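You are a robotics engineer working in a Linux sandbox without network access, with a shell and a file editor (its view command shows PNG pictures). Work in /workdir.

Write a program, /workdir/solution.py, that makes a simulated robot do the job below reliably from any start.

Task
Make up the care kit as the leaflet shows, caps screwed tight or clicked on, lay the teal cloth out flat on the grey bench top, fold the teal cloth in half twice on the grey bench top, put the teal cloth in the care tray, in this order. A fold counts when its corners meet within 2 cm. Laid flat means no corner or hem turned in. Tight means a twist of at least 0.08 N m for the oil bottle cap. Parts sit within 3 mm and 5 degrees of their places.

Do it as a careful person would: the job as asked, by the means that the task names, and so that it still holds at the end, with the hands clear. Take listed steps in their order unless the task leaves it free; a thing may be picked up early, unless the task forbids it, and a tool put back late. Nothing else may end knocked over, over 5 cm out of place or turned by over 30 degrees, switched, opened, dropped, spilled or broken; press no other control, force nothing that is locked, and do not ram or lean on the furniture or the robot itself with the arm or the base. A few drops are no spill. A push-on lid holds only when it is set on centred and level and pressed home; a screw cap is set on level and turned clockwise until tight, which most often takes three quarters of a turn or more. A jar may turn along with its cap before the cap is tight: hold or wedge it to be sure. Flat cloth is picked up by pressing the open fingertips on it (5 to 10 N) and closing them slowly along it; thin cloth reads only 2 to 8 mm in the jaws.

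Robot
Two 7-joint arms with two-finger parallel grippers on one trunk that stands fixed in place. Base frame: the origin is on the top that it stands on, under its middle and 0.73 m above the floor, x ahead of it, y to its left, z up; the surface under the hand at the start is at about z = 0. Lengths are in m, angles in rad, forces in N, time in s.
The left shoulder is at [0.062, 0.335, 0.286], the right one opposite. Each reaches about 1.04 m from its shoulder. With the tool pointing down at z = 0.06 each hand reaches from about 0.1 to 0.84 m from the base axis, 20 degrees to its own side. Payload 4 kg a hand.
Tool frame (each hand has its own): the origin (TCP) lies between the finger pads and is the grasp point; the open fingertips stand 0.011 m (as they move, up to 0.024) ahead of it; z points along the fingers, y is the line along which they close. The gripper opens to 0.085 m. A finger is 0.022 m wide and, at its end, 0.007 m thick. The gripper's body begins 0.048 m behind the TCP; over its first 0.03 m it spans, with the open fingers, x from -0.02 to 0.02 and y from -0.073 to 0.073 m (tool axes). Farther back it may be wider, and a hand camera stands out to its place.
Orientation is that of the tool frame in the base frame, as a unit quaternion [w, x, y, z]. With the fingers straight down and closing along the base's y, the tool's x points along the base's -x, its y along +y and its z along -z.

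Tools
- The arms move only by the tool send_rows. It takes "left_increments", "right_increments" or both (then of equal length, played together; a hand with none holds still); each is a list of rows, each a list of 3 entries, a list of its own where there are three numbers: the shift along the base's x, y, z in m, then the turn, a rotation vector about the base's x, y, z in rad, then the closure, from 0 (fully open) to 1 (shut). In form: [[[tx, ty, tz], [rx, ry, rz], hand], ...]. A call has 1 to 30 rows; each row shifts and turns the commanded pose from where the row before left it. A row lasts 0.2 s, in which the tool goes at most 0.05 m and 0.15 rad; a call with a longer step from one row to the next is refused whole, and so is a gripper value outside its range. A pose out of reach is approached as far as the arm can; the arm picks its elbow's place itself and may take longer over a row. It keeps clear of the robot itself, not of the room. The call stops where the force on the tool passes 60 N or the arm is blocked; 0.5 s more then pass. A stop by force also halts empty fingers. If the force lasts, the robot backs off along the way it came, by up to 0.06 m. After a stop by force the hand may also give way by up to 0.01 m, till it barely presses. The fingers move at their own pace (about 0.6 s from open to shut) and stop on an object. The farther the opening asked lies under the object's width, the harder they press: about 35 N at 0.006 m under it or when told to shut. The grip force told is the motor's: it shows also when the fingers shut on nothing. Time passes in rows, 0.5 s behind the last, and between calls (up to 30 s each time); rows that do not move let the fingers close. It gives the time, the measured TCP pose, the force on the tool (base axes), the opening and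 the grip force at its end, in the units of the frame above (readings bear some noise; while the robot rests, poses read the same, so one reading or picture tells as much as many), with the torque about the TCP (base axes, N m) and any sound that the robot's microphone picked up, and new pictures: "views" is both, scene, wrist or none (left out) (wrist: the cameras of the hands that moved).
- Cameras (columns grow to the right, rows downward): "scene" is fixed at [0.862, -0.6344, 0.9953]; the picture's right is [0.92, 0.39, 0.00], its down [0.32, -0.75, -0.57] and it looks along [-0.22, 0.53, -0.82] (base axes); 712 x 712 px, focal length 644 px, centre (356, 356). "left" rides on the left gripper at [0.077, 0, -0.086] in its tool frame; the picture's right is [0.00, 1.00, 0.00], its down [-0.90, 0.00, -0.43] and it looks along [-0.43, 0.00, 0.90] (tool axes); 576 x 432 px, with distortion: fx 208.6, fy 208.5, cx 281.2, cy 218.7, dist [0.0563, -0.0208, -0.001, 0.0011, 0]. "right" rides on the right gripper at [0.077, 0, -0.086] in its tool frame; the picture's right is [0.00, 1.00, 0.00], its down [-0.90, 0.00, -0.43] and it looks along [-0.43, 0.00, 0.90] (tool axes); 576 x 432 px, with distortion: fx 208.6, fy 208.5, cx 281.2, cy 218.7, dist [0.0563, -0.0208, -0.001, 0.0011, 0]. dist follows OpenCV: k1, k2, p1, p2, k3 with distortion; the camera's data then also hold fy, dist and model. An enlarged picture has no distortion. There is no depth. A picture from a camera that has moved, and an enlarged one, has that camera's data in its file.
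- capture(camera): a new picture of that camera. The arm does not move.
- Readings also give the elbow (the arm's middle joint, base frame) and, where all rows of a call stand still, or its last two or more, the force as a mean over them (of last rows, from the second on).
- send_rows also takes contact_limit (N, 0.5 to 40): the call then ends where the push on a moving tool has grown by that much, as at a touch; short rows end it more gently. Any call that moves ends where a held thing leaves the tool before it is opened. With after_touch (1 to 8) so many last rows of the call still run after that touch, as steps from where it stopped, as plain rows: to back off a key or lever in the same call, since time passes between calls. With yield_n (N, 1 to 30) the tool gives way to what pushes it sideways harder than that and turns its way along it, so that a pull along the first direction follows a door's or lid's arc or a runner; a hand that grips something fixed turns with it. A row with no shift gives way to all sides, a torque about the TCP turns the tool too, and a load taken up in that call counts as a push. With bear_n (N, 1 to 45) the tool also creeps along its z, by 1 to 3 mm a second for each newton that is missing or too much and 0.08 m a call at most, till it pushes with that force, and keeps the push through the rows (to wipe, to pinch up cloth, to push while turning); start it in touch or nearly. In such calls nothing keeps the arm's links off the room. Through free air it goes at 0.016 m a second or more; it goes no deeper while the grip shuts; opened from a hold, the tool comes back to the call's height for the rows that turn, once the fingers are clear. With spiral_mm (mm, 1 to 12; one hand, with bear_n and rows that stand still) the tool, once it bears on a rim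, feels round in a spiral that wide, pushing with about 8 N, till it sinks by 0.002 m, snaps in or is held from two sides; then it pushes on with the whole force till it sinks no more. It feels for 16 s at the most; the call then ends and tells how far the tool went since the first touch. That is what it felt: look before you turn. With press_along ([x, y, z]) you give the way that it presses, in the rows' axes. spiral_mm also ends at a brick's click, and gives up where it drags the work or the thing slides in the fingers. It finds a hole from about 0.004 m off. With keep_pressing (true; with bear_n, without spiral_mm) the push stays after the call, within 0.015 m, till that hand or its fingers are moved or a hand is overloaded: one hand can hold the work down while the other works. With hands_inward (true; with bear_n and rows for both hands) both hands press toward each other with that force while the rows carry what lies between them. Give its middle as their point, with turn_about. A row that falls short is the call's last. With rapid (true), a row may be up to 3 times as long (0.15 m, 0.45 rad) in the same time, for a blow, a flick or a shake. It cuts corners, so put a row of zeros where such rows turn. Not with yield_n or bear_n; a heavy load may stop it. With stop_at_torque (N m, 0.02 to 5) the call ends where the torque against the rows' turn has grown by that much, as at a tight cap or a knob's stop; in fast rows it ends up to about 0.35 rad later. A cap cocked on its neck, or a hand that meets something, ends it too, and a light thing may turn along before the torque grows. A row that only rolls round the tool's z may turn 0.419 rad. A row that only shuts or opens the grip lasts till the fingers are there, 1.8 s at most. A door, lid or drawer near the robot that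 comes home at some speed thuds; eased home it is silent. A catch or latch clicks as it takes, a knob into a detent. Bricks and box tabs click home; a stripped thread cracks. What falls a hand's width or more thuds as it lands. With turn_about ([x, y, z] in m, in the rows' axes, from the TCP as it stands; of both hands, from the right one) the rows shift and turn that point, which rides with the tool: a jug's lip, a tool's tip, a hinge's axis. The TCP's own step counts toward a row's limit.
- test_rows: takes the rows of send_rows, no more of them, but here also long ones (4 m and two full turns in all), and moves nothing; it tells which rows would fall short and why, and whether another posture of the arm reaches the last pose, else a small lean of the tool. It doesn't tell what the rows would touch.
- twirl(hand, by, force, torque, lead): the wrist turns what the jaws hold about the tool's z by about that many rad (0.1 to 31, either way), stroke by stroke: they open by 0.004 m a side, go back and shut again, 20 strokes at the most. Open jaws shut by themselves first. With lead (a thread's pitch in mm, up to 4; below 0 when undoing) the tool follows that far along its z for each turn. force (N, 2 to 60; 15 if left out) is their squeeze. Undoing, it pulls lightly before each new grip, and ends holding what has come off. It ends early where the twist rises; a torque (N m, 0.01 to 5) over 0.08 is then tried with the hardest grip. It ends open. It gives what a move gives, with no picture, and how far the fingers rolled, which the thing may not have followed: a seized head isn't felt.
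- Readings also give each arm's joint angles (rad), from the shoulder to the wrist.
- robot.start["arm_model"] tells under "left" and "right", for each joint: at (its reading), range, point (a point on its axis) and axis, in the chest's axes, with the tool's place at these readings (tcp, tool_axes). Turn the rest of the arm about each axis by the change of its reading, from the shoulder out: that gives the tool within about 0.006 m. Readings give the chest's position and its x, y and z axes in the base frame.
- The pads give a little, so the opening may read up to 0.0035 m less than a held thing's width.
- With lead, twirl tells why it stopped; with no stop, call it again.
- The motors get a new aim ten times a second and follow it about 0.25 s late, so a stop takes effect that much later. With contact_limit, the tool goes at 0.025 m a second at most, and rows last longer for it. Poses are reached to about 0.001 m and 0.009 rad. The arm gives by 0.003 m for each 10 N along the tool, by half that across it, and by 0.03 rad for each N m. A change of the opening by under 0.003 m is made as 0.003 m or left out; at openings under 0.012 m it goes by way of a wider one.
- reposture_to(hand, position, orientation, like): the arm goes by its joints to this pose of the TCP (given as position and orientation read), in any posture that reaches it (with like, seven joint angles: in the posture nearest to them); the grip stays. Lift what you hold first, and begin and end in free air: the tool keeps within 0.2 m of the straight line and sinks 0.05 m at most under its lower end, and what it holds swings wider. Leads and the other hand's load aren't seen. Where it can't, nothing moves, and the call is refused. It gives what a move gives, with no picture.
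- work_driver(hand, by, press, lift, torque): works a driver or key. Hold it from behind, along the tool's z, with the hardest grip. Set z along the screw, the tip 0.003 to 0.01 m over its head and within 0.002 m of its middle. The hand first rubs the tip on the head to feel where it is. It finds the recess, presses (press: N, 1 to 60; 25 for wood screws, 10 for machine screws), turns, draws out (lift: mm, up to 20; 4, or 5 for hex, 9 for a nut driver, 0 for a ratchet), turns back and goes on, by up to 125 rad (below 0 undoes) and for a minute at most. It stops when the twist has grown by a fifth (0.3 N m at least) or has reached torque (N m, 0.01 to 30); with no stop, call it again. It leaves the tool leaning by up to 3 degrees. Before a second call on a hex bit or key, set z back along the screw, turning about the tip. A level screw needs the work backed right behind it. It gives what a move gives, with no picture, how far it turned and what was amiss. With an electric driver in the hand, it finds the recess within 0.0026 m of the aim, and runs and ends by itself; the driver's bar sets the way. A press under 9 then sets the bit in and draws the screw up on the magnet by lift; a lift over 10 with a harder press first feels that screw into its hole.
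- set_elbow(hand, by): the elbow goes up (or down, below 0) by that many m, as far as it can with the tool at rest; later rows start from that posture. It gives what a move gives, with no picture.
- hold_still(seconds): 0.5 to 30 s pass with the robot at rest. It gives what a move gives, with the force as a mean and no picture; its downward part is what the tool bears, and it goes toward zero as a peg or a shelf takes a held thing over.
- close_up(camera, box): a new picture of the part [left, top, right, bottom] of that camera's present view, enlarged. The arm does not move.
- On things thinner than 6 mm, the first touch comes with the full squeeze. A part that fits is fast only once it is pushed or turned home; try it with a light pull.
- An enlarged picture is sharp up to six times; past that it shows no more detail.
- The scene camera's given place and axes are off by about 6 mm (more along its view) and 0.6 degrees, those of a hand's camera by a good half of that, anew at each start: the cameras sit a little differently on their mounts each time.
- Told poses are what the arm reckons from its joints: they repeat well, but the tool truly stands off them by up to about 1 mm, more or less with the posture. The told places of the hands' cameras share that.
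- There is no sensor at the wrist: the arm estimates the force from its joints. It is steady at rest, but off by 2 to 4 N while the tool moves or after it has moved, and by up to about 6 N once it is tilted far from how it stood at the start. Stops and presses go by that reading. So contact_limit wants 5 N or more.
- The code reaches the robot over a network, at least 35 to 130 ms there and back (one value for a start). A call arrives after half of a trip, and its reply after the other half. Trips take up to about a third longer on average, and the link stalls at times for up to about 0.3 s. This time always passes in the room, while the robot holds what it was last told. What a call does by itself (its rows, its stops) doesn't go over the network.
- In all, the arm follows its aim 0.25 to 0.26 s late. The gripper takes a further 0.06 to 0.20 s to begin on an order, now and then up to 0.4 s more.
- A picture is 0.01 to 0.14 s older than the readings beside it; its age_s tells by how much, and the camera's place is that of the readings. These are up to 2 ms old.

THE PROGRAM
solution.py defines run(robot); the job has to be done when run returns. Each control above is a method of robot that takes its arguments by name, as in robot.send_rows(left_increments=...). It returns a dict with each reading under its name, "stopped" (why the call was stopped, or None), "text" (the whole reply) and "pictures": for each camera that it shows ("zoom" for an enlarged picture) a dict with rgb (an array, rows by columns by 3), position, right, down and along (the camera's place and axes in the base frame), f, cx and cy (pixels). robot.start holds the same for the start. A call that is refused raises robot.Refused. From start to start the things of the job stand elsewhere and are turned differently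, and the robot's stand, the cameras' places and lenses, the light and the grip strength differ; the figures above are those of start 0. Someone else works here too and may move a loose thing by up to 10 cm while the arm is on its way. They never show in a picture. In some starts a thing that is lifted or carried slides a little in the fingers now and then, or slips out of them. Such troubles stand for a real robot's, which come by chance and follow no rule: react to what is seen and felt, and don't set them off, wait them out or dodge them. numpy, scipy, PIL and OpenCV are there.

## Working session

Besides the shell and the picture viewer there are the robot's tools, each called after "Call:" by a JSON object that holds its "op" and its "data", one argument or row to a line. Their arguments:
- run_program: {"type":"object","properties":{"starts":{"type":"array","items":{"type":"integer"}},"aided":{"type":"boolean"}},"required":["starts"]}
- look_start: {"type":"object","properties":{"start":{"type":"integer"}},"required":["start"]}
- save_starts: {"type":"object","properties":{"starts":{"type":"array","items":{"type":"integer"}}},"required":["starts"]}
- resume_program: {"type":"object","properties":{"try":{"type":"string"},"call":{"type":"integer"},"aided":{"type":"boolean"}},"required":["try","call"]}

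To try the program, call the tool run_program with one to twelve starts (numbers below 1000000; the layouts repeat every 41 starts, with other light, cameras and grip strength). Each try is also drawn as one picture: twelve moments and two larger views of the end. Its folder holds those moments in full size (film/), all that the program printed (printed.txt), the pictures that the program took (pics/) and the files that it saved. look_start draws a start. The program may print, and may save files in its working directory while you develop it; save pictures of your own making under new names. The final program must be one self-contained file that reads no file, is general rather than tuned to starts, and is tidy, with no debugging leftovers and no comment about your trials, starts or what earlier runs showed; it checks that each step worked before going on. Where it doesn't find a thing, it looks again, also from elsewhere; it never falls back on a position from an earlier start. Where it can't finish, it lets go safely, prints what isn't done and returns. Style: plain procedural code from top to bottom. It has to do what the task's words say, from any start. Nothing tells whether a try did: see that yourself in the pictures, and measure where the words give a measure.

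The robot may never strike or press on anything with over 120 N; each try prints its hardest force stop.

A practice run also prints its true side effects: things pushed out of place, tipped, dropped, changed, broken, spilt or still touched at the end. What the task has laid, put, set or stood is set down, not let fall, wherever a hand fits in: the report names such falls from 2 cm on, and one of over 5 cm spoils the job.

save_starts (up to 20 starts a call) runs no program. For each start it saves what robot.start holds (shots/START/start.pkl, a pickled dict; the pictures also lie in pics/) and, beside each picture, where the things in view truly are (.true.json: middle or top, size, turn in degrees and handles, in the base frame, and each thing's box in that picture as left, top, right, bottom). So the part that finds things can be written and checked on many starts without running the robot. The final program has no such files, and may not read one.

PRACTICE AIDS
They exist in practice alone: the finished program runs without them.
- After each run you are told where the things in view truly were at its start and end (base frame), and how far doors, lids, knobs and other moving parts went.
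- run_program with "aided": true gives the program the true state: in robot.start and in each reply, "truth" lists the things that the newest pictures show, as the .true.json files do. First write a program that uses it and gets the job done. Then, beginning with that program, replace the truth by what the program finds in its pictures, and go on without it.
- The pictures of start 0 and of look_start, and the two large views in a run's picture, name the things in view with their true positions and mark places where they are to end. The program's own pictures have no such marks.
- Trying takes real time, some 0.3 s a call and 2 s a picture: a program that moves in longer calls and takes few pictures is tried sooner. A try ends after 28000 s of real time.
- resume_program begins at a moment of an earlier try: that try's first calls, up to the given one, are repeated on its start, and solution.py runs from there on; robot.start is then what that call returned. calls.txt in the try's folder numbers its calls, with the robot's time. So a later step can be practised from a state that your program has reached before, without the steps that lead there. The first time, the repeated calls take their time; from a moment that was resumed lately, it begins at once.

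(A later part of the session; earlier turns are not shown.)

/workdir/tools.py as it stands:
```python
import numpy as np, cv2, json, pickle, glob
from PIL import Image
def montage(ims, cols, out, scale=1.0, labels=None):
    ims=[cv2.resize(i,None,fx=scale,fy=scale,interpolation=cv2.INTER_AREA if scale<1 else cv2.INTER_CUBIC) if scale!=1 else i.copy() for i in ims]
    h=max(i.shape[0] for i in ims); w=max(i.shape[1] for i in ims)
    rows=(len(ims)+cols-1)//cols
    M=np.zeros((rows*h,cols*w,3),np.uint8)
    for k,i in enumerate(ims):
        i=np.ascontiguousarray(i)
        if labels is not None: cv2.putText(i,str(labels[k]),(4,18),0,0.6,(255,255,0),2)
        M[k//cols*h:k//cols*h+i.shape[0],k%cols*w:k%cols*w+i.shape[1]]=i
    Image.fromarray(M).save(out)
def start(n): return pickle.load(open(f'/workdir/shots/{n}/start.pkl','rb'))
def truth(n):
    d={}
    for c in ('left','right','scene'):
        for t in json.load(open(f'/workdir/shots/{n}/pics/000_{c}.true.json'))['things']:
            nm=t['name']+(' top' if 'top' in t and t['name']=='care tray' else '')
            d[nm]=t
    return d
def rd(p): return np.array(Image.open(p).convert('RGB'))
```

Call:
{"op": "run_program", "data": {
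  "starts": [0,2,4,6,7,9,11,14,15,12,17,25],
  "aided": true
}}

```text
start 0: the program ran to its end; ended at 232 s after 124 calls; force stops 0; side effects: none; picture: runs/026_start0/film.png
truly, at the start (base frame, m): care tray middle [0.551, 0.288, 0.015], turned 82.0 degrees; beeswax tin middle [0.685, 0.477, 0.028], turned -174.0 degrees; wood soap bottle middle [0.551, 0.453, 0.054], turned 161.0 degrees; worktop oil bottle middle [0.49, 0.464, 0.061], turned 92.0 degrees; oil bottle cap middle [0.442, 0.526, 0.015], turned -42.0 degrees; soap bottle cap middle [0.55, 0.516, 0.018], turned 160.0 degrees; beeswax tin lid middle [0.62, 0.582, 0.012], turned 62.0 degrees; teal cloth middle [0.516, -0.014, 0.019], its own corners [[0.54, -0.124, 0.001], [0.534, -0.014, 0.001], [0.412, 0.083, 0.011], [0.575, -0.045, 0.001]], 24% lying open; grey bench top top [0.34, 0.113, 0.0], turned 90.0 degrees; care tray top [0.586, 0.284, 0.006], turned 82.0 degrees; worktop care leaflet middle [0.26, 0.112, 0.133], turned 90.0 degrees; care goods board middle [0.573, 0.503, 0.004], turned 92.0 degrees; beige shorts middle [0.217, 0.555, 0.037], its own corners (two of the hem, then the upper outer ends) [[0.226, 0.606, 0.005], [0.107, 0.599, 0.005], [0.094, 0.49, 0.009], [0.244, 0.465, 0.007]], the middle of its top edge [0.139, 0.536, 0.005], 19% lying open; laser bracket middle [0.76, 0.723, 0.311], slid to -0.0 (shut 0.0, open 0.16); clothes tub middle [0.205, 0.561, 0.03], turned -180.0 degrees
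truly, at the end (base frame, m): care tray middle [0.551, 0.288, 0.015], turned 82.0 degrees; beeswax tin middle [0.685, 0.477, 0.028], turned -174.0 degrees; wood soap bottle middle [0.551, 0.453, 0.054], turned 161.0 degrees; worktop oil bottle middle [0.49, 0.464, 0.061], turned 92.0 degrees; oil bottle cap middle [0.442, 0.526, 0.015], turned -42.0 degrees; soap bottle cap middle [0.55, 0.516, 0.018], turned 160.0 degrees; beeswax tin lid middle [0.62, 0.582, 0.012], turned 62.0 degrees; teal cloth middle [0.562, 0.284, 0.015], its own corners [[0.528, 0.368, 0.009], [0.53, 0.368, 0.007], [0.499, 0.345, 0.026], [0.499, 0.335, 0.007]], 21% lying open; grey bench top top [0.34, 0.113, 0.0], turned 90.0 degrees; care tray top [0.586, 0.284, 0.006], turned 82.0 degrees; care goods board middle [0.573, 0.503, 0.004], turned 92.0 degrees; worktop care leaflet middle [0.26, 0.112, 0.133], turned 90.0 degrees
truly, parts that move: laser bracket slides from 0 (shut) to 160 (open) mm: -0 at the start, -0 to -0 on the way, -0 at the end; laser pole crank turns from 0 (shut) to 2880 (open) degrees: -0 at the start, -0 to -0 on the way, -0 at the end

start 2: the program crashed; ended at 342 s after 163 calls; force stops 0; side effects: care cloth on the floor; picture: runs/026_start2/film.png
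truly, at the start (base frame, m): care tray middle [0.533, 0.308, 0.015], turned 91.0 degrees; beeswax tin middle [0.644, 0.468, 0.028], turned 90.0 degrees; wood soap bottle middle [0.56, 0.464, 0.054], turned 90.0 degrees; worktop oil bottle middle [0.492, 0.455, 0.061], turned 135.0 degrees; oil bottle cap middle [0.495, 0.531, 0.017], turned 126.0 degrees; soap bottle cap middle [0.502, 0.611, 0.01], turned 169.0 degrees; beeswax tin lid middle [0.623, 0.58, 0.012], turned 44.0 degrees; teal cloth middle [0.571, 0.004, 0.021], its own corners [[0.606, -0.1, 0.001], [0.588, -0.012, 0.002], [0.482, 0.105, 0.001], [0.61, -0.014, 0.035]], 19% lying open; grey bench top top [0.34, 0.112, 0.0], turned 90.0 degrees; care tray top [0.568, 0.308, 0.006], turned 91.0 degrees; worktop care leaflet middle [0.26, 0.112, 0.133], turned 90.0 degrees; care goods board middle [0.56, 0.5, 0.004], turned 90.0 degrees; beige shorts middle [0.217, 0.555, 0.037], its own corners (two of the hem, then the upper outer ends) [[0.227, 0.606, 0.005], [0.107, 0.599, 0.005], [0.095, 0.49, 0.009], [0.244, 0.465, 0.007]], the middle of its top edge [0.14, 0.536, 0.005], 19% lying open; laser bracket middle [0.76, 0.723, 0.311], slid to -0.0 (shut 0.0, open 0.16); clothes tub middle [0.205, 0.561, 0.03], turned 180.0 degrees
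truly, at the end (base frame, m): care tray middle [0.533, 0.308, 0.015], turned 91.0 degrees; beeswax tin middle [0.644, 0.468, 0.028], turned 90.0 degrees; wood soap bottle middle [0.56, 0.464, 0.054], turned 90.0 degrees; worktop oil bottle middle [0.492, 0.455, 0.061], turned 135.0 degrees; oil bottle cap middle [0.495, 0.531, 0.017], turned 126.0 degrees; soap bottle cap middle [0.502, 0.611, 0.01], turned 169.0 degrees; beeswax tin lid middle [0.623, 0.58, 0.012], turned 44.0 degrees; teal cloth middle [0.775, 0.106, -0.718], its own corners [[0.892, 0.196, -0.724], [0.664, 0.096, -0.727], [0.733, -0.038, -0.716], [0.783, 0.189, -0.727]], 35% lying open; grey bench top top [0.34, 0.112, 0.0], turned 90.0 degrees; care tray top [0.568, 0.308, 0.006], turned 91.0 degrees; care goods board middle [0.56, 0.5, 0.004], turned 90.0 degrees; laser bracket middle [0.76, 0.723, 0.311], slid to -0.0 (shut 0.0, open 0.16); worktop care leaflet middle [0.26, 0.112, 0.133], turned 90.0 degrees
truly, parts that move: laser bracket slides from 0 (shut) to 160 (open) mm: -0 at the start, -0 to -0 on the way, -0 at the end; laser pole crank turns from 0 (shut) to 2880 (open) degrees: -0 at the start, -0 to -0 on the way, -0 at the end
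FAILED the cloth would not lie flat
Traceback (most recent call last):
  File "solution.py", line 1751, in run
    P=open_cloth()
  File "solution.py", line 1619, in open_cloth
    raise Failed("the cloth would not lie flat")
<run_path>.Failed: the cloth would not lie flat

During handling of the above exception, another exception occurred:

Traceback (most recent call last):
  File "solution.py", line 1762, in run
    log('FAILED',e); print('FAILED',e); show(look_at_cloth(),[],'failed')
                                             ~~~~~~~~~~~~~^^
  File "solution.py", line 1249, in look_at_cloth
    raise Failed("the cloth was not found")
<run_path>.Failed: the cloth was not found

start 4: the program ran to its end; ended at 348 s after 178 calls; force stops 0; side effects: none; picture: runs/026_start4/film.png
truly, at the start (base frame, m): care tray middle [0.547, 0.289, 0.015], turned 79.0 degrees; beeswax tin middle [0.676, 0.497, 0.028], turned 47.0 degrees; wood soap bottle middle [0.524, 0.48, 0.054], turned 148.0 degrees; worktop oil bottle middle [0.399, 0.486, 0.055], turned 165.0 degrees; oil bottle cap middle [0.444, 0.542, 0.017], turned 168.0 degrees; soap bottle cap middle [0.565, 0.589, 0.01], turned -107.0 degrees; beeswax tin lid middle [0.635, 0.621, 0.007], turned -82.0 degrees; teal cloth middle [0.454, 0.006, 0.018], its own corners [[0.498, -0.106, 0.006], [0.486, -0.003, 0.001], [0.355, 0.081, 0.009], [0.433, -0.05, 0.038]], 25% lying open; grey bench top top [0.34, 0.112, 0.0], turned 90.0 degrees; care tray top [0.581, 0.283, 0.006], turned 79.0 degrees; worktop care leaflet middle [0.26, 0.112, 0.133], turned 90.0 degrees; care goods board middle [0.556, 0.498, 0.004], turned 90.0 degrees; beige shorts middle [0.217, 0.555, 0.037],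 its own corners (two of the hem, then the upper outer ends) [[0.226, 0.606, 0.005], [0.106, 0.599, 0.005], [0.093, 0.49, 0.009], [0.243, 0.465, 0.007]], the middle of its top edge [0.139, 0.537, 0.005], 19% lying open; clothes tub middle [0.205, 0.56, 0.03], turned 180.0 degrees; laser bracket middle [0.76, 0.723, 0.311], slid to -0.0 (shut 0.0, open 0.16)
truly, at the end (base frame, m): care tray middle [0.547, 0.289, 0.015], turned 79.0 degrees; beeswax tin middle [0.676, 0.497, 0.028], turned 47.0 degrees; wood soap bottle middle [0.524, 0.48, 0.054], turned 148.0 degrees; worktop oil bottle middle [0.399, 0.486, 0.055], turned 165.0 degrees; oil bottle cap middle [0.444, 0.542, 0.017], turned 168.0 degrees; soap bottle cap middle [0.565, 0.589, 0.01], turned -107.0 degrees; beeswax tin lid middle [0.635, 0.621, 0.007], turned -82.0 degrees; teal cloth middle [0.531, -0.048, 0.003], its own corners [[0.391, 0.098, 0.002], [0.394, -0.185, 0.001], [0.64, -0.187, 0.015], [0.68, 0.088, 0.002]], 94% lying open; grey bench top top [0.34, 0.112, 0.0], turned 90.0 degrees; care tray top [0.581, 0.283, 0.006], turned 79.0 degrees; worktop care leaflet middle [0.26, 0.112, 0.133], turned 90.0 degrees
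truly, parts that move: laser bracket slides from 0 (shut) to 160 (open) mm: -0 at the start, -0 to -0 on the way, -0 at the end; laser pole crank turns from 0 (shut) to 2880 (open) degrees: -0 at the start, -0 to -0 on the way, -0 at the end; spares carton right bottom flap turns from 90 (shut) to 0 (open) degrees: -0 at the start, -0 to -0 on the way, -0 at the end; spares carton back bottom flap turns from 90 (shut) to 0 (open) degrees: 0 at the start, 0 to 0 on the way, 0 at the end; spares carton left wall turns from 90 (shut) to 0 (open) degrees: 2 at the start, 2 to 2 on the way, 2 at the end; spares carton front bottom flap turns from 90 (shut) to 0 (open) degrees: 0 at the start, 0 to 0 on the way, 0 at the end; spares carton left bottom flap turns from 90 (shut) to 0 (open) degrees: 0 at the start, 0 to 0 on the way, 0 at the end
FAILED the cloth would not lie flat

start 6: the program ran to its end; ended at 407 s after 187 calls; force stops 0; side effects: none; picture: runs/026_start6/film.png
truly, at the start (base frame, m): care tray middle [0.565, 0.266, 0.015], turned 81.0 degrees; beeswax tin middle [0.698, 0.479, 0.026], turned 78.0 degrees; wood soap bottle middle [0.566, 0.442, 0.054], turned -159.0 degrees; worktop oil bottle middle [0.401, 0.467, 0.054], turned -12.0 degrees; oil bottle cap middle [0.466, 0.534, 0.017], turned 45.0 degrees; soap bottle cap middle [0.526, 0.544, 0.018], turned -31.0 degrees; beeswax tin lid middle [0.633, 0.587, 0.011], turned 16.0 degrees; teal cloth middle [0.567, 0.026, 0.016], its own corners [[0.6, -0.09, 0.003], [0.59, 0.004, 0.001], [0.478, 0.131, 0.001], [0.566, -0.004, 0.04]], 21% lying open; grey bench top top [0.34, 0.113, 0.0], turned 90.0 degrees; care tray top [0.6, 0.26, 0.006], turned 81.0 degrees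; worktop care leaflet middle [0.26, 0.112, 0.133], turned 90.0 degrees; care goods board middle [0.56, 0.5, 0.004], turned 90.0 degrees; beige shorts middle [0.216, 0.555, 0.037], its own corners (two of the hem, then the upper outer ends) [[0.226, 0.606, 0.005], [0.106, 0.599, 0.005], [0.093, 0.49, 0.009], [0.243, 0.465, 0.007]], the middle of its top edge [0.138, 0.537, 0.005], 19% lying open; clothes tub middle [0.204, 0.561, 0.03], turned 180.0 degrees; laser bracket middle [0.76, 0.723, 0.311], slid to -0.0 (shut 0.0, open 0.16)
truly, at the end (base frame, m): care tray middle [0.565, 0.266, 0.015], turned 81.0 degrees; beeswax tin middle [0.698, 0.479, 0.026], turned 78.0 degrees; wood soap bottle middle [0.566, 0.442, 0.054], turned -159.0 degrees; worktop oil bottle middle [0.401, 0.467, 0.054], turned -12.0 degrees; oil bottle cap middle [0.466, 0.534, 0.017], turned 45.0 degrees; soap bottle cap middle [0.526, 0.544, 0.018], turned -31.0 degrees; beeswax tin lid middle [0.633, 0.587, 0.011], turned 16.0 degrees; teal cloth middle [0.588, -0.015, 0.005], its own corners [[0.676, 0.111, 0.007], [0.707, -0.161, 0.001], [0.418, -0.131, 0.001], [0.497, 0.126, 0.001]], 78% lying open; grey bench top top [0.34, 0.113, 0.0], turned 90.0 degrees; care tray top [0.6, 0.26, 0.006], turned 81.0 degrees; worktop care leaflet middle [0.26, 0.112, 0.133], turned 90.0 degrees
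truly, parts that move: laser bracket slides from 0 (shut) to 160 (open) mm: -0 at the start, -0 to -0 on the way, -0 at the end; laser pole crank turns from 0 (shut) to 2880 (open) degrees: -0 at the start, -0 to -0 on the way, -0 at the end
FAILED the cloth would not lie flat

start 7: the program ran to its end; ended at 491 s after 251 calls; force stops 0; side effects: none; picture: runs/026_start7/film.png
truly, at the start (base frame, m): care tray middle [0.522, 0.293, 0.015], turned 90.0 degrees; beeswax tin middle [0.696, 0.457, 0.026], turned -31.0 degrees; wood soap bottle middle [0.56, 0.464, 0.054], turned 90.0 degrees; worktop oil bottle middle [0.476, 0.464, 0.061], turned 90.0 degrees; oil bottle cap middle [0.476, 0.538, 0.017], turned 90.0 degrees; soap bottle cap middle [0.536, 0.602, 0.01], turned 90.0 degrees; beeswax tin lid middle [0.624, 0.617, 0.007], turned 33.0 degrees; teal cloth middle [0.499, 0.015, 0.018], its own corners [[0.541, -0.095, 0.001], [0.521, 0.005, 0.002], [0.387, 0.109, 0.001], [0.567, 0.026, 0.01]], 23% lying open; grey bench top top [0.34, 0.113, 0.0], turned 90.0 degrees; care tray top [0.557, 0.293, 0.006], turned 90.0 degrees; worktop care leaflet middle [0.26, 0.112, 0.133], turned 90.0 degrees; care goods board middle [0.56, 0.5, 0.004], turned 90.0 degrees; laser bracket middle [0.76, 0.723, 0.311], slid to -0.0 (shut 0.0, open 0.16); beige shorts middle [0.217, 0.555, 0.037], its own corners (two of the hem, then the upper outer ends) [[0.226, 0.606, 0.005], [0.107, 0.599, 0.005], [0.094, 0.49, 0.009], [0.244, 0.465, 0.007]], the middle of its top edge [0.139, 0.536, 0.005], 19% lying open; clothes tub middle [0.205, 0.561, 0.03], turned -180.0 degrees; blue quick clamp release tab middle [0.507, 0.941, 0.163],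 slid to -0.0 (shut 0.0, open 0.004)
truly, at the end (base frame, m): care tray middle [0.522, 0.293, 0.015], turned 90.0 degrees; beeswax tin middle [0.696, 0.457, 0.026], turned -31.0 degrees; wood soap bottle middle [0.56, 0.464, 0.054], turned 90.0 degrees; worktop oil bottle middle [0.476, 0.464, 0.061], turned 90.0 degrees; oil bottle cap middle [0.476, 0.538, 0.017], turned 90.0 degrees; soap bottle cap middle [0.536, 0.602, 0.01], turned 90.0 degrees; beeswax tin lid middle [0.624, 0.617, 0.007], turned 33.0 degrees; teal cloth middle [0.531, 0.281, 0.017], its own corners [[0.465, 0.35, 0.007], [0.466, 0.32, 0.033], [0.472, 0.345, 0.02], [0.515, 0.292, 0.006]], 21% lying open; grey bench top top [0.34, 0.113, 0.0], turned 90.0 degrees; care tray top [0.557, 0.293, 0.006], turned 90.0 degrees; care goods board middle [0.56, 0.5, 0.004], turned 90.0 degrees; worktop care leaflet middle [0.26, 0.112, 0.133], turned 90.0 degrees
truly, parts that move: laser bracket slides from 0 (shut) to 160 (open) mm: -0 at the start, -0 to -0 on the way, -0 at the end; blue quick clamp release tab slides from 0 (shut) to 4 (open) mm: -0 at the start, -0 to -0 on the way, -0 at the end; laser pole crank turns from 0 (shut) to 2880 (open) degrees: -0 at the start, -0 to -0 on the way, -0 at the end

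start 9: the program ran to its end; ended at 367 s after 179 calls; force stops 0; side effects: none; picture: runs/026_start9/film.png
truly, at the start (base frame, m): care tray middle [0.555, 0.289, 0.015], turned 91.0 degrees; beeswax tin middle [0.591, 0.459, 0.028], turned 144.0 degrees; wood soap bottle middle [0.654, 0.535, 0.054], turned -179.0 degrees; worktop oil bottle middle [0.4, 0.446, 0.055], turned 111.0 degrees; oil bottle cap middle [0.515, 0.481, 0.017], turned -146.0 degrees; soap bottle cap middle [0.56, 0.538, 0.018], turned 90.0 degrees; beeswax tin lid middle [0.575, 0.616, 0.007], turned -131.0 degrees; teal cloth middle [0.511, 0.011, 0.019], its own corners [[0.533, -0.102, 0.001], [0.51, 0.001, 0.001], [0.423, 0.113, 0.001], [0.561, -0.009, 0.024]], 21% lying open; grey bench top top [0.34, 0.113, 0.0], turned 90.0 degrees; care tray top [0.59, 0.29, 0.006], turned 91.0 degrees; worktop care leaflet middle [0.26, 0.112, 0.133], turned 90.0 degrees; beige shorts middle [0.217, 0.555, 0.037], its own corners (two of the hem, then the upper outer ends) [[0.226, 0.606, 0.005], [0.106, 0.599, 0.005], [0.093, 0.49, 0.009], [0.243, 0.465, 0.007]], the middle of its top edge [0.138, 0.537, 0.005], 19% lying open; care goods board middle [0.56, 0.5, 0.004], turned 90.0 degrees; clothes tub middle [0.204, 0.561, 0.03], turned 180.0 degrees; laser bracket middle [0.76, 0.723, 0.311], slid to -0.0 (shut 0.0, open 0.16)
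truly, at the end (base frame, m): care tray middle [0.555, 0.289, 0.015], turned 91.0 degrees; beeswax tin middle [0.591, 0.459, 0.028], turned 144.0 degrees; wood soap bottle middle [0.654, 0.535, 0.054], turned -179.0 degrees; worktop oil bottle middle [0.4, 0.446, 0.055], turned 111.0 degrees; oil bottle cap middle [0.515, 0.481, 0.017], turned -146.0 degrees; soap bottle cap middle [0.56, 0.538, 0.018], turned 90.0 degrees; beeswax tin lid middle [0.575, 0.616, 0.007], turned -131.0 degrees; teal cloth middle [0.533, -0.038, 0.003], its own corners [[0.68, -0.139, 0.001], [0.398, -0.183, 0.001], [0.378, 0.088, 0.01], [0.656, 0.114, 0.014]], 89% lying open; grey bench top top [0.34, 0.113, 0.0], turned 90.0 degrees; care tray top [0.59, 0.29, 0.006], turned 91.0 degrees; worktop care leaflet middle [0.259, 0.112, 0.133], turned 90.0 degrees
truly, parts that move: laser bracket slides from 0 (shut) to 160 (open) mm: -0 at the start, -0 to -0 on the way, -0 at the end; laser pole crank turns from 0 (shut) to 2880 (open) degrees: -0 at the start, -0 to -0 on the way, -0 at the end
FAILED the cloth would not lie flat

start 11: the program ran to its end; ended at 337 s after 171 calls; force stops 0; side effects: none; picture: runs/026_start11/film.png
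truly, at the start (base frame, m): care tray middle [0.52, 0.302, 0.015], turned 89.0 degrees; beeswax tin middle [0.644, 0.468, 0.028], turned 90.0 degrees; wood soap bottle middle [0.527, 0.443, 0.054], turned 24.0 degrees; worktop oil bottle middle [0.466, 0.451, 0.061], turned -93.0 degrees; oil bottle cap middle [0.454, 0.559, 0.017], turned 8.0 degrees; soap bottle cap middle [0.549, 0.511, 0.018], turned 104.0 degrees; beeswax tin lid middle [0.527, 0.619, 0.007], turned -61.0 degrees; teal cloth middle [0.523, -0.009, 0.018], its own corners [[0.571, -0.115, 0.001], [0.532, -0.025, 0.003], [0.434, 0.071, 0.001], [0.485, -0.03, 0.001]], 22% lying open; grey bench top top [0.34, 0.112, 0.0], turned 90.0 degrees; care tray top [0.555, 0.301, 0.006], turned 89.0 degrees; worktop care leaflet middle [0.26, 0.112, 0.133], turned 90.0 degrees; care goods board middle [0.56, 0.5, 0.004], turned 90.0 degrees; beige shorts middle [0.217, 0.555, 0.037], its own corners (two of the hem, then the upper outer ends) [[0.227, 0.606, 0.005], [0.107, 0.599, 0.005], [0.095, 0.49, 0.009], [0.244, 0.465, 0.007]], the middle of its top edge [0.14, 0.536, 0.005], 19% lying open; laser bracket middle [0.76, 0.723, 0.311], slid to -0.0 (shut 0.0, open 0.16); clothes tub middle [0.205, 0.561, 0.03], turned 180.0 degrees; blue quick clamp middle [0.495, 0.934, 0.163], turned 90.0 degrees
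truly, at the end (base frame, m): care tray middle [0.52, 0.302, 0.015], turned 89.0 degrees; beeswax tin middle [0.644, 0.468, 0.028], turned 90.0 degrees; wood soap bottle middle [0.527, 0.443, 0.054], turned 24.0 degrees; worktop oil bottle middle [0.466, 0.451, 0.061], turned -93.0 degrees; oil bottle cap middle [0.454, 0.559, 0.017], turned 8.0 degrees; soap bottle cap middle [0.549, 0.511, 0.018], turned 104.0 degrees; beeswax tin lid middle [0.527, 0.619, 0.007], turned -61.0 degrees; teal cloth middle [0.527, 0.294, 0.018], its own corners [[0.465, 0.356, 0.021], [0.514, 0.35, 0.007], [0.504, 0.305, 0.007], [0.488, 0.368, 0.027]], 19% lying open; grey bench top top [0.34, 0.112, 0.0], turned 90.0 degrees; care tray top [0.555, 0.301, 0.006], turned 89.0 degrees; care goods board middle [0.56, 0.5, 0.004], turned 90.0 degrees; worktop care leaflet middle [0.26, 0.112, 0.133], turned 90.0 degrees
truly, parts that move: laser bracket slides from 0 (shut) to 160 (open) mm: -0 at the start, -0 to -0 on the way, -0 at the end; blue quick clamp release tab slides from 0 (shut) to 4 (open) mm: -0 at the start, -0 to -0 on the way, -0 at the end; laser pole crank turns from 0 (shut) to 2880 (open) degrees: -0 at the start, -0 to -0 on the way, -0 at the end; spares carton front bottom flap turns from 90 (shut) to 0 (open) degrees: 0 at the start, 0 to 0 on the way, 0 at the end

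start 14: the program ran to its end; ended at 287 s after 144 calls; force stops 0; side effects: none; picture: runs/026_start14/film.png
truly, at the start (base frame, m): care tray middle [0.543, 0.292, 0.015], turned 92.0 degrees; beeswax tin middle [0.683, 0.454, 0.028], turned -80.0 degrees; wood soap bottle middle [0.56, 0.464, 0.054], turned 90.0 degrees; worktop oil bottle middle [0.476, 0.464, 0.061], turned 90.0 degrees; oil bottle cap middle [0.483, 0.576, 0.013], turned 5.0 degrees; soap bottle cap middle [0.612, 0.542, 0.018], turned -115.0 degrees; beeswax tin lid middle [0.62, 0.62, 0.007], turned -136.0 degrees; teal cloth middle [0.583, 0.059, 0.02], its own corners [[0.635, -0.045, 0.002], [0.607, 0.063, 0.004], [0.471, 0.118, 0.001], [0.634, 0.059, 0.049]], 19% lying open; grey bench top top [0.34, 0.113, 0.0], turned 90.0 degrees; care tray top [0.578, 0.293, 0.006], turned 92.0 degrees; worktop care leaflet middle [0.26, 0.112, 0.133], turned 90.0 degrees; care goods board middle [0.56, 0.5, 0.004], turned 90.0 degrees; beige shorts middle [0.217, 0.555, 0.037], its own corners (two of the hem, then the upper outer ends) [[0.226, 0.606, 0.005], [0.107, 0.599, 0.005], [0.094, 0.49, 0.009], [0.244, 0.465, 0.007]], the middle of its top edge [0.139, 0.536, 0.005], 19% lying open; clothes tub middle [0.205, 0.561, 0.03], turned -180.0 degrees; laser bracket middle [0.76, 0.723, 0.311], slid to -0.0 (shut 0.0, open 0.16)
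truly, at the end (base frame, m): care tray middle [0.543, 0.292, 0.015], turned 92.0 degrees; beeswax tin middle [0.683, 0.454, 0.028], turned -80.0 degrees; wood soap bottle middle [0.56, 0.464, 0.054], turned 90.0 degrees; worktop oil bottle middle [0.476, 0.464, 0.061], turned 90.0 degrees; oil bottle cap middle [0.483, 0.576, 0.013], turned 5.0 degrees; soap bottle cap middle [0.612, 0.542, 0.018], turned -115.0 degrees; beeswax tin lid middle [0.62, 0.62, 0.007], turned -136.0 degrees; teal cloth middle [0.558, 0.296, 0.011], its own corners [[0.498, 0.37, 0.008], [0.496, 0.366, 0.009], [0.496, 0.363, 0.012], [0.509, 0.363, 0.014]], 23% lying open; grey bench top top [0.34, 0.113, 0.0], turned 90.0 degrees; care tray top [0.578, 0.293, 0.006], turned 92.0 degrees; care goods board middle [0.56, 0.5, 0.004], turned 90.0 degrees; worktop care leaflet middle [0.26, 0.112, 0.133], turned 90.0 degrees
truly, parts that move: laser bracket slides from 0 (shut) to 160 (open) mm: -0 at the start, -0 to -0 on the way, -0 at the end; laser pole crank turns from 0 (shut) to 2880 (open) degrees: -0 at the start, -0 to -0 on the way, -0 at the end

start 15: the program ran to its end; ended at 298 s after 152 calls; force stops 0; side effects: none; picture: runs/026_start15/film.png
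truly, at the start (base frame, m): care tray middle [0.549, 0.291, 0.015], turned 88.0 degrees; beeswax tin middle [0.691, 0.471, 0.027], turned 170.0 degrees; wood soap bottle middle [0.58, 0.463, 0.054], turned -163.0 degrees; worktop oil bottle middle [0.445, 0.472, 0.061], turned 38.0 degrees; oil bottle cap middle [0.427, 0.575, 0.013], turned -41.0 degrees; soap bottle cap middle [0.515, 0.52, 0.018], turned 13.0 degrees; beeswax tin lid middle [0.53, 0.595, 0.011], turned -76.0 degrees; teal cloth middle [0.508, 0.019, 0.016], its own corners [[0.546, -0.096, 0.004], [0.536, 0.005, 0.001], [0.411, 0.081, 0.001], [0.477, -0.018, 0.017]], 22% lying open; grey bench top top [0.34, 0.112, 0.0], turned 90.0 degrees; care tray top [0.584, 0.289, 0.006], turned 88.0 degrees; worktop care leaflet middle [0.26, 0.112, 0.133], turned 90.0 degrees; care goods board middle [0.559, 0.509, 0.004], turned 92.0 degrees; beige shorts middle [0.217, 0.555, 0.037], its own corners (two of the hem, then the upper outer ends) [[0.227, 0.606, 0.005], [0.107, 0.599, 0.005], [0.095, 0.49, 0.009], [0.244, 0.465, 0.007]], the middle of its top edge [0.14, 0.536, 0.005], 19% lying open; clothes tub middle [0.205, 0.561, 0.03], turned 180.0 degrees; laser bracket middle [0.76, 0.723, 0.311], slid to -0.0 (shut 0.0, open 0.16)
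truly, at the end (base frame, m): care tray middle [0.549, 0.291, 0.015], turned 88.0 degrees; beeswax tin middle [0.691, 0.471, 0.027], turned 170.0 degrees; wood soap bottle middle [0.58, 0.463, 0.054], turned -163.0 degrees; worktop oil bottle middle [0.445, 0.472, 0.061], turned 38.0 degrees; oil bottle cap middle [0.427, 0.575, 0.013], turned -41.0 degrees; soap bottle cap middle [0.515, 0.52, 0.018], turned 13.0 degrees; beeswax tin lid middle [0.53, 0.595, 0.011], turned -76.0 degrees; teal cloth middle [0.55, -0.102, 0.012], its own corners [[0.514, -0.109, 0.001], [0.441, -0.098, 0.023], [0.671, -0.127, 0.026], [0.703, -0.134, 0.016]], 31% lying open; grey bench top top [0.34, 0.112, 0.0], turned 90.0 degrees; care tray top [0.584, 0.289, 0.006], turned 88.0 degrees; worktop care leaflet middle [0.26, 0.112, 0.133], turned 90.0 degrees
truly, parts that move: laser bracket slides from 0 (shut) to 160 (open) mm: -0 at the start, -0 to -0 on the way, -0 at the end; laser pole crank turns from 0 (shut) to 2880 (open) degrees: -0 at the start, -0 to -0 on the way, -0 at the end
FAILED the cloth would not lie flat

start 12: the program ran to its end; ended at 236 s after 130 calls; force stops 0; side effects: none; picture: runs/026_start12/film.png
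truly, at the start (base frame, m): care tray middle [0.516, 0.238, 0.015], turned -85.0 degrees; beeswax tin middle [0.689, 0.518, 0.026], turned 75.0 degrees; wood soap bottle middle [0.526, 0.443, 0.054], turned 168.0 degrees; worktop oil bottle middle [0.62, 0.442, 0.061], turned 21.0 degrees; oil bottle cap middle [0.456, 0.483, 0.017], turned 159.0 degrees; soap bottle cap middle [0.6, 0.614, 0.01], turned -81.0 degrees; beeswax tin lid middle [0.537, 0.541, 0.015], turned -49.0 degrees; teal cloth middle [0.502, -0.002, 0.02], its own corners [[0.537, -0.11, 0.001], [0.511, -0.012, 0.002], [0.402, 0.063, 0.001], [0.544, -0.01, 0.04]], 19% lying open; grey bench top top [0.34, 0.113, 0.0], turned 90.0 degrees; care tray top [0.481, 0.235, 0.006], turned -85.0 degrees; worktop care leaflet middle [0.26, 0.112, 0.133], turned 90.0 degrees; care goods board middle [0.552, 0.497, 0.004], turned 88.0 degrees; beige shorts middle [0.217, 0.555, 0.037], its own corners (two of the hem, then the upper outer ends) [[0.226, 0.606, 0.005], [0.107, 0.599, 0.005], [0.094, 0.49, 0.009], [0.244, 0.465, 0.007]], the middle of its top edge [0.139, 0.536, 0.005], 19% lying open; clothes tub middle [0.205, 0.561, 0.03], turned -180.0 degrees; laser bracket middle [0.76, 0.723, 0.311], slid to -0.0 (shut 0.0, open 0.16)
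truly, at the end (base frame, m): care tray middle [0.516, 0.238, 0.015], turned -85.0 degrees; beeswax tin middle [0.689, 0.518, 0.026], turned 75.0 degrees; wood soap bottle middle [0.526, 0.443, 0.054], turned 168.0 degrees; worktop oil bottle middle [0.62, 0.442, 0.061], turned 21.0 degrees; oil bottle cap middle [0.456, 0.483, 0.017], turned 159.0 degrees; soap bottle cap middle [0.6, 0.614, 0.01], turned -81.0 degrees; beeswax tin lid middle [0.537, 0.541, 0.015], turned -49.0 degrees; teal cloth middle [0.486, 0.218, 0.013], its own corners [[0.556, 0.28, 0.012], [0.522, 0.31, 0.007], [0.576, 0.253, 0.025], [0.573, 0.241, 0.01]], 26% lying open; grey bench top top [0.34, 0.113, 0.0], turned 90.0 degrees; care tray top [0.481, 0.235, 0.006], turned -85.0 degrees; worktop care leaflet middle [0.26, 0.112, 0.133], turned 90.0 degrees; care goods board middle [0.552, 0.497, 0.004], turned 88.0 degrees
truly, parts that move: laser bracket slides from 0 (shut) to 160 (open) mm: -0 at the start, -0 to -0 on the way, -0 at the end; laser pole crank turns from 0 (shut) to 2880 (open) degrees: -0 at the start, -0 to -0 on the way, -0 at the end

start 17: the program ran to its end; ended at 463 s after 221 calls; force stops 0; side effects: none; picture: runs/026_start17/film.png
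truly, at the start (base frame, m): care tray middle [0.514, 0.292, 0.015], turned 91.0 degrees; beeswax tin middle [0.632, 0.471, 0.028], turned 91.0 degrees; wood soap bottle middle [0.669, 0.555, 0.054], turned 100.0 degrees; worktop oil bottle middle [0.454, 0.481, 0.061], turned -176.0 degrees; oil bottle cap middle [0.443, 0.54, 0.017], turned -4.0 degrees; soap bottle cap middle [0.533, 0.616, 0.01], turned -107.0 degrees; beeswax tin lid middle [0.602, 0.539, 0.015], turned 91.0 degrees; teal cloth middle [0.544, 0.003, 0.021], its own corners [[0.566, -0.107, 0.007], [0.53, 0.008, 0.001], [0.449, 0.102, 0.001], [0.596, -0.013, 0.018]], 21% lying open; grey bench top top [0.34, 0.113, 0.0], turned 90.0 degrees; care tray top [0.549, 0.292, 0.006], turned 91.0 degrees; worktop care leaflet middle [0.26, 0.112, 0.133], turned 90.0 degrees; care goods board middle [0.548, 0.502, 0.004], turned 91.0 degrees; beige shorts middle [0.217, 0.555, 0.037], its own corners (two of the hem, then the upper outer ends) [[0.226, 0.606, 0.005], [0.107, 0.599, 0.005], [0.094, 0.49, 0.009], [0.244, 0.465, 0.007]], the middle of its top edge [0.139, 0.536, 0.005], 19% lying open; laser bracket middle [0.76, 0.723, 0.311], slid to -0.0 (shut 0.0, open 0.16); clothes tub middle [0.205, 0.561, 0.03], turned -180.0 degrees; blue quick clamp release tab middle [0.507, 0.941, 0.163], slid to -0.0 (shut 0.0, open 0.004)
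truly, at the end (base frame, m): care tray middle [0.514, 0.292, 0.015], turned 91.0 degrees; beeswax tin middle [0.632, 0.471, 0.028], turned 91.0 degrees; wood soap bottle middle [0.669, 0.555, 0.054], turned 100.0 degrees; worktop oil bottle middle [0.454, 0.481, 0.061], turned -176.0 degrees; oil bottle cap middle [0.443, 0.54, 0.017], turned -4.0 degrees; soap bottle cap middle [0.533, 0.616, 0.01], turned -107.0 degrees; beeswax tin lid middle [0.602, 0.539, 0.015], turned 91.0 degrees; teal cloth middle [0.526, 0.284, 0.017], its own corners [[0.462, 0.358, 0.007], [0.478, 0.346, 0.007], [0.509, 0.284, 0.007], [0.475, 0.365, 0.009]], 20% lying open; grey bench top top [0.34, 0.113, 0.0], turned 90.0 degrees; care tray top [0.549, 0.292, 0.006], turned 91.0 degrees; care goods board middle [0.548, 0.502, 0.004], turned 91.0 degrees; worktop care leaflet middle [0.26, 0.112, 0.133], turned 90.0 degrees
truly, parts that move: laser bracket slides from 0 (shut) to 160 (open) mm: -0 at the start, -0 to -0 on the way, -0 at the end; blue quick clamp release tab slides from 0 (shut) to 4 (open) mm: -0 at the start, -0 to -0 on the way, -0 at the end; laser pole crank turns from 0 (shut) to 2880 (open) degrees: -0 at the start, -0 to -0 on the way, -0 at the end

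start 25: the program ran to its end; ended at 303 s after 157 calls; force stops 0; side effects: none; picture: runs/026_start25/film.png
truly, at the start (base frame, m): care tray middle [0.554, 0.339, 0.015], turned 91.0 degrees; beeswax tin middle [0.644, 0.518, 0.028], turned 90.0 degrees; wood soap bottle middle [0.56, 0.514, 0.054], turned 90.0 degrees; worktop oil bottle middle [0.476, 0.514, 0.061], turned 90.0 degrees; oil bottle cap middle [0.44, 0.577, 0.017], turned 58.0 degrees; soap bottle cap middle [0.615, 0.67, 0.01], turned 98.0 degrees; beeswax tin lid middle [0.527, 0.603, 0.015], turned 2.0 degrees; teal cloth middle [0.567, 0.066, 0.017], its own corners [[0.602, -0.055, 0.002], [0.595, 0.049, 0.001], [0.47, 0.14, 0.001], [0.519, 0.035, 0.001]], 23% lying open; grey bench top top [0.34, 0.163, 0.0], turned 90.0 degrees; care tray top [0.589, 0.339, 0.006], turned 91.0 degrees; care goods board middle [0.56, 0.55, 0.004], turned 90.0 degrees; worktop care leaflet middle [0.26, 0.162, 0.133], turned 90.0 degrees; beige shorts middle [0.217, 0.605, 0.037], its own corners (two of the hem, then the upper outer ends) [[0.226, 0.656, 0.005], [0.107, 0.649, 0.005], [0.094, 0.54, 0.009], [0.244, 0.515, 0.007]], the middle of its top edge [0.139, 0.586, 0.005], 19% lying open; laser bracket middle [0.76, 0.773, 0.311], slid to -0.0 (shut 0.0, open 0.16); clothes tub middle [0.205, 0.611, 0.03], turned -180.0 degrees; blue quick clamp release tab middle [0.507, 0.991, 0.163], slid to -0.0 (shut 0.0, open 0.004)
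truly, at the end (base frame, m): care tray middle [0.554, 0.339, 0.015], turned 91.0 degrees; beeswax tin middle [0.644, 0.518, 0.028], turned 90.0 degrees; wood soap bottle middle [0.56, 0.514, 0.054], turned 90.0 degrees; worktop oil bottle middle [0.476, 0.514, 0.061], turned 90.0 degrees; oil bottle cap middle [0.44, 0.577, 0.017], turned 58.0 degrees; soap bottle cap middle [0.615, 0.67, 0.01], turned 98.0 degrees; beeswax tin lid middle [0.527, 0.603, 0.015], turned 2.0 degrees; teal cloth middle [0.568, 0.35, 0.015], its own corners [[0.517, 0.424, 0.007], [0.534, 0.428, 0.007], [0.525, 0.424, 0.009], [0.537, 0.406, 0.009]], 20% lying open; grey bench top top [0.34, 0.163, 0.0], turned 90.0 degrees; care tray top [0.589, 0.339, 0.006], turned 91.0 degrees; care goods board middle [0.56, 0.55, 0.004], turned 90.0 degrees; worktop care leaflet middle [0.26, 0.162, 0.133], turned 90.0 degrees
truly, parts that move: laser bracket slides from 0 (shut) to 160 (open) mm: -0 at the start, -0 to -0 on the way, -0 at the end; blue quick clamp release tab slides from 0 (shut) to 4 (open) mm: -0 at the start, -0 to -0 on the way, -0 at the end; laser pole crank turns from 0 (shut) to 2880 (open) degrees: -0 at the start, -0 to -0 on the way, -0 at the end
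```

```bash
cd /workdir && cat plans.py && python3 plans.py 026 0.42 0,2,4,6,7,9
```

```text
import sys
from tools import *
ids=sys.argv[3].split(',') if len(sys.argv)>3 else None
ds=sorted(glob.glob(f'runs/{sys.argv[1]}*'),key=lambda d:int(''.join(c for c in d.split('start')[-1].split('_')[0] if c.isdigit()) or 0))
rows=[[rd(f) for f in sorted(glob.glob(d+'/d*plan*png'))] for d in ds if ids is None or d.split('start')[-1] in ids]
n=min(max(map(len,rows)),int(sys.argv[4]) if len(sys.argv)>4 else 9); ims=[]
for r in rows:
    for k in range(0,max(len(r),1),n): ims+=r[k:k+n]+[np.zeros((2,2,3),np.uint8)+0]*(n-len(r[k:k+n]))
ims=[i if i.shape[0]>2 else np.zeros((20,20,3),np.uint8) for i in ims]
montage(ims,n,'tmp/m.png',float(sys.argv[2]))
```

View /workdir/tmp/m.png

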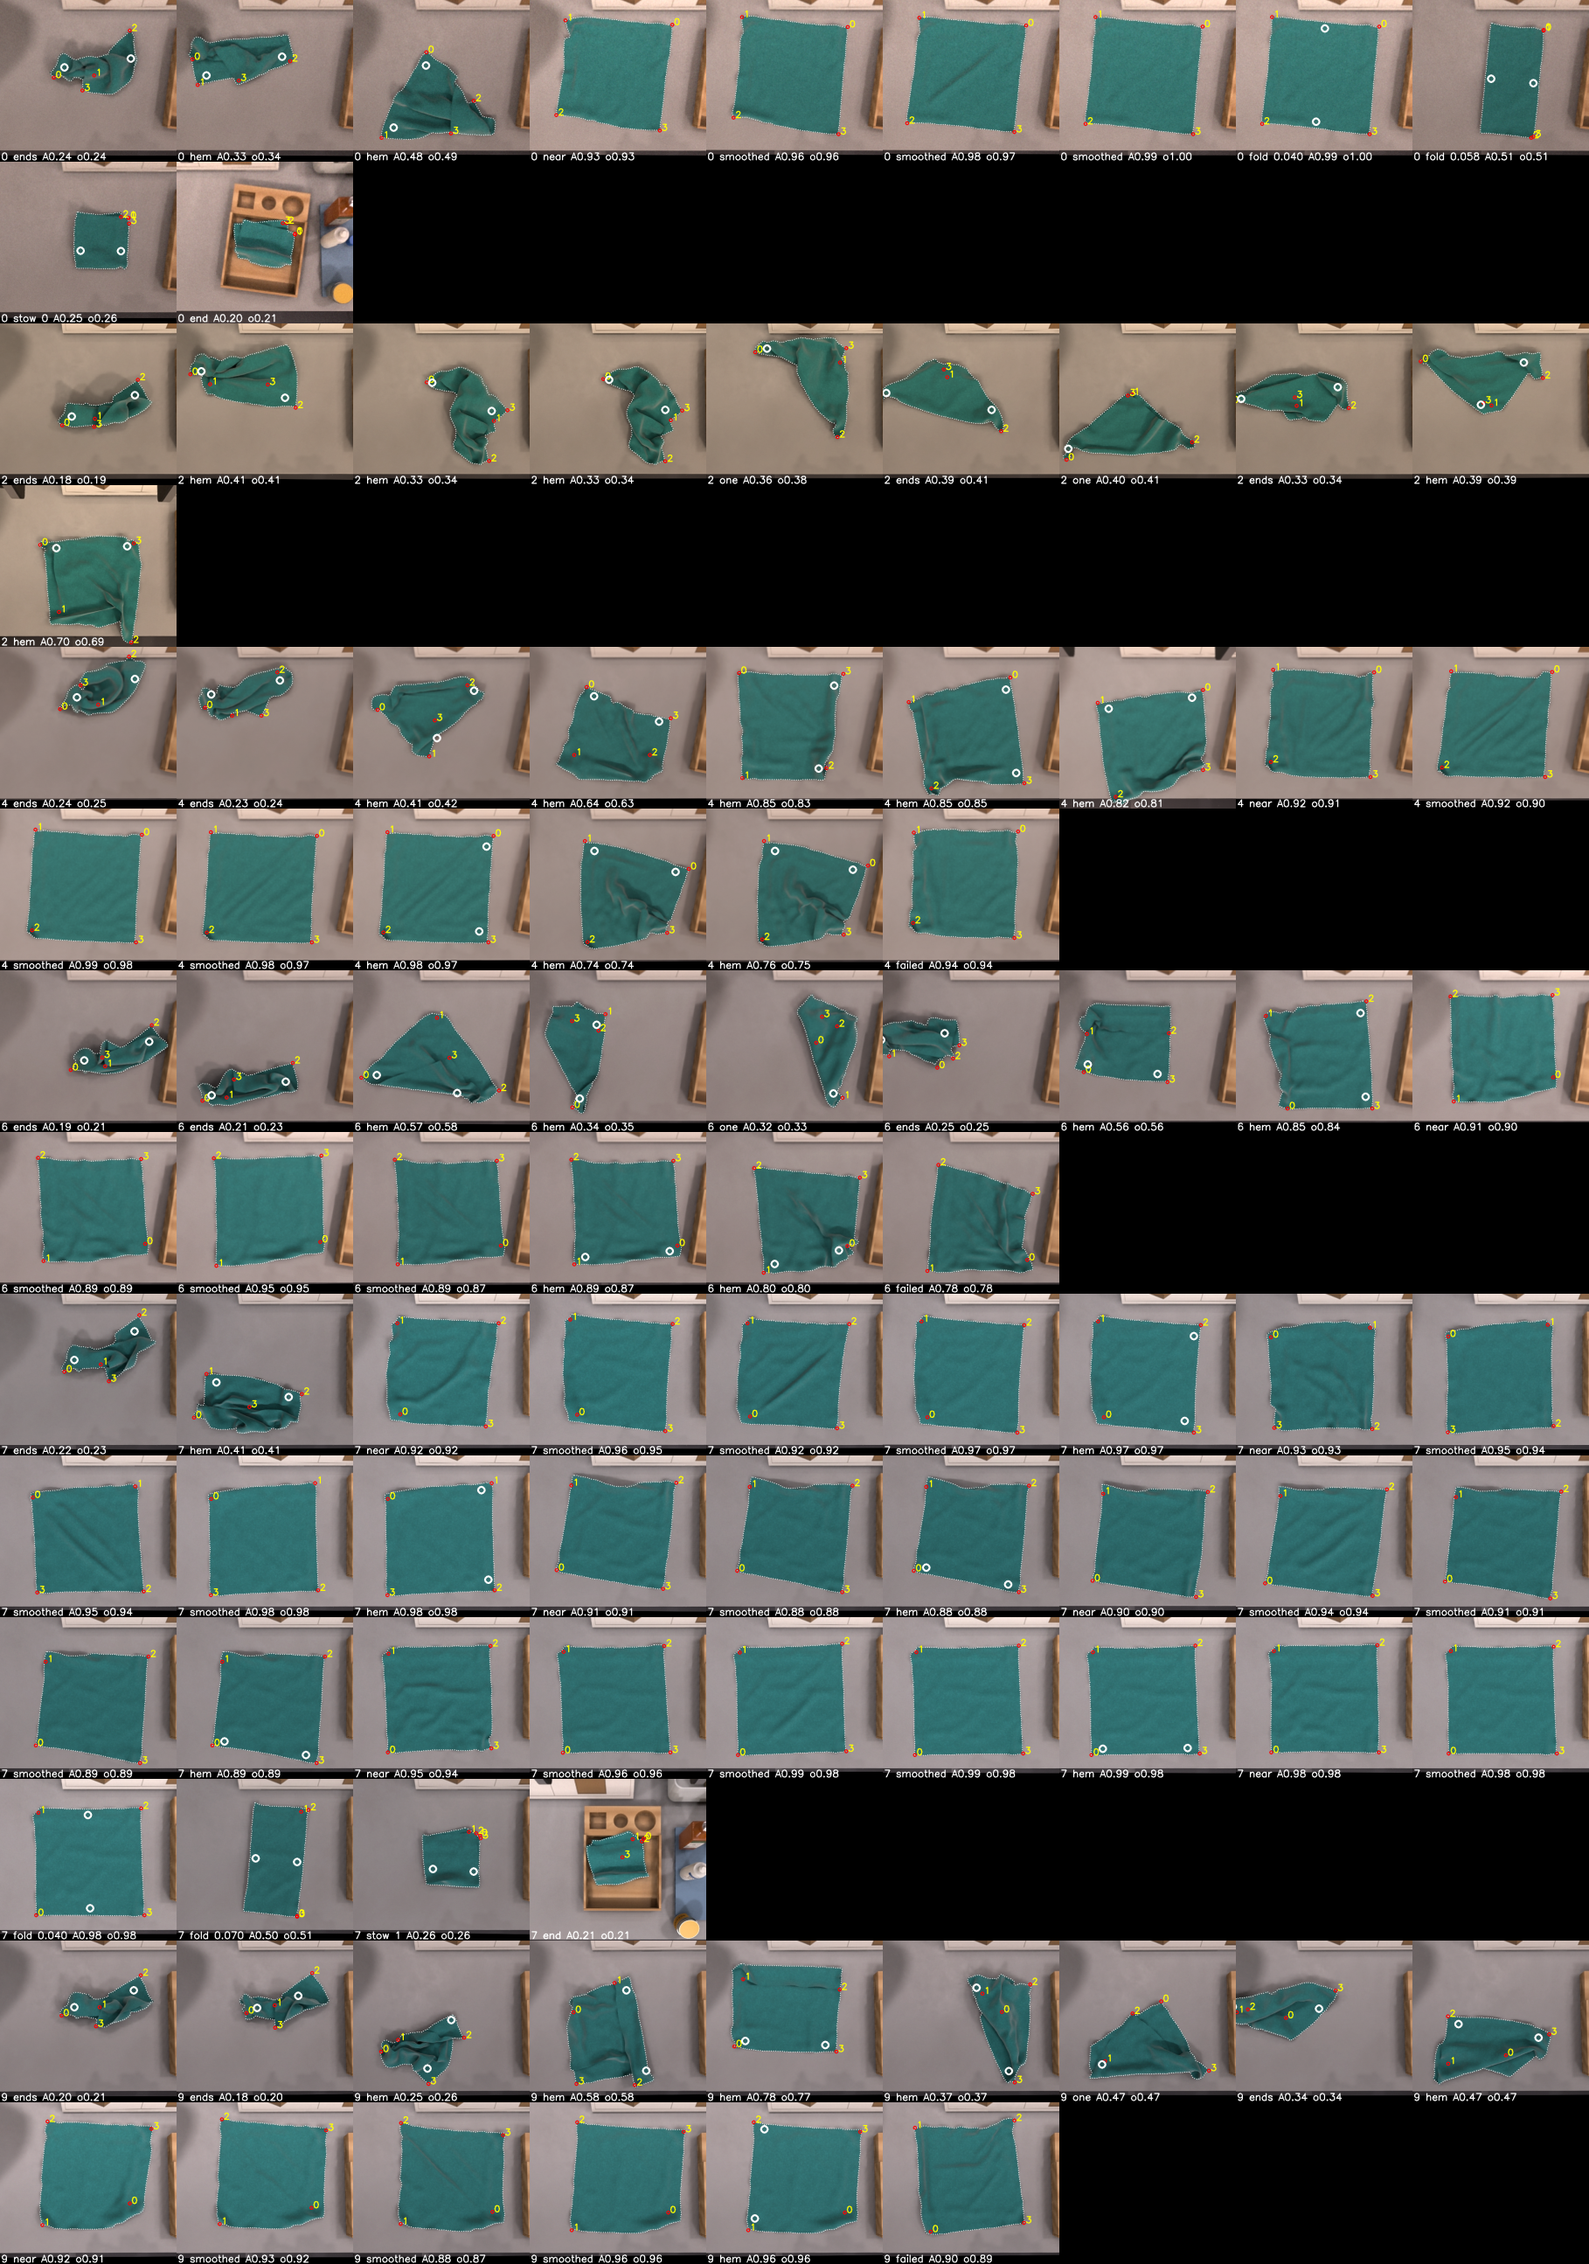

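```bash
cd /workdir && python3 plans.py 026 0.42 11,12,14,15,17,25
```

```text
(no output)
```

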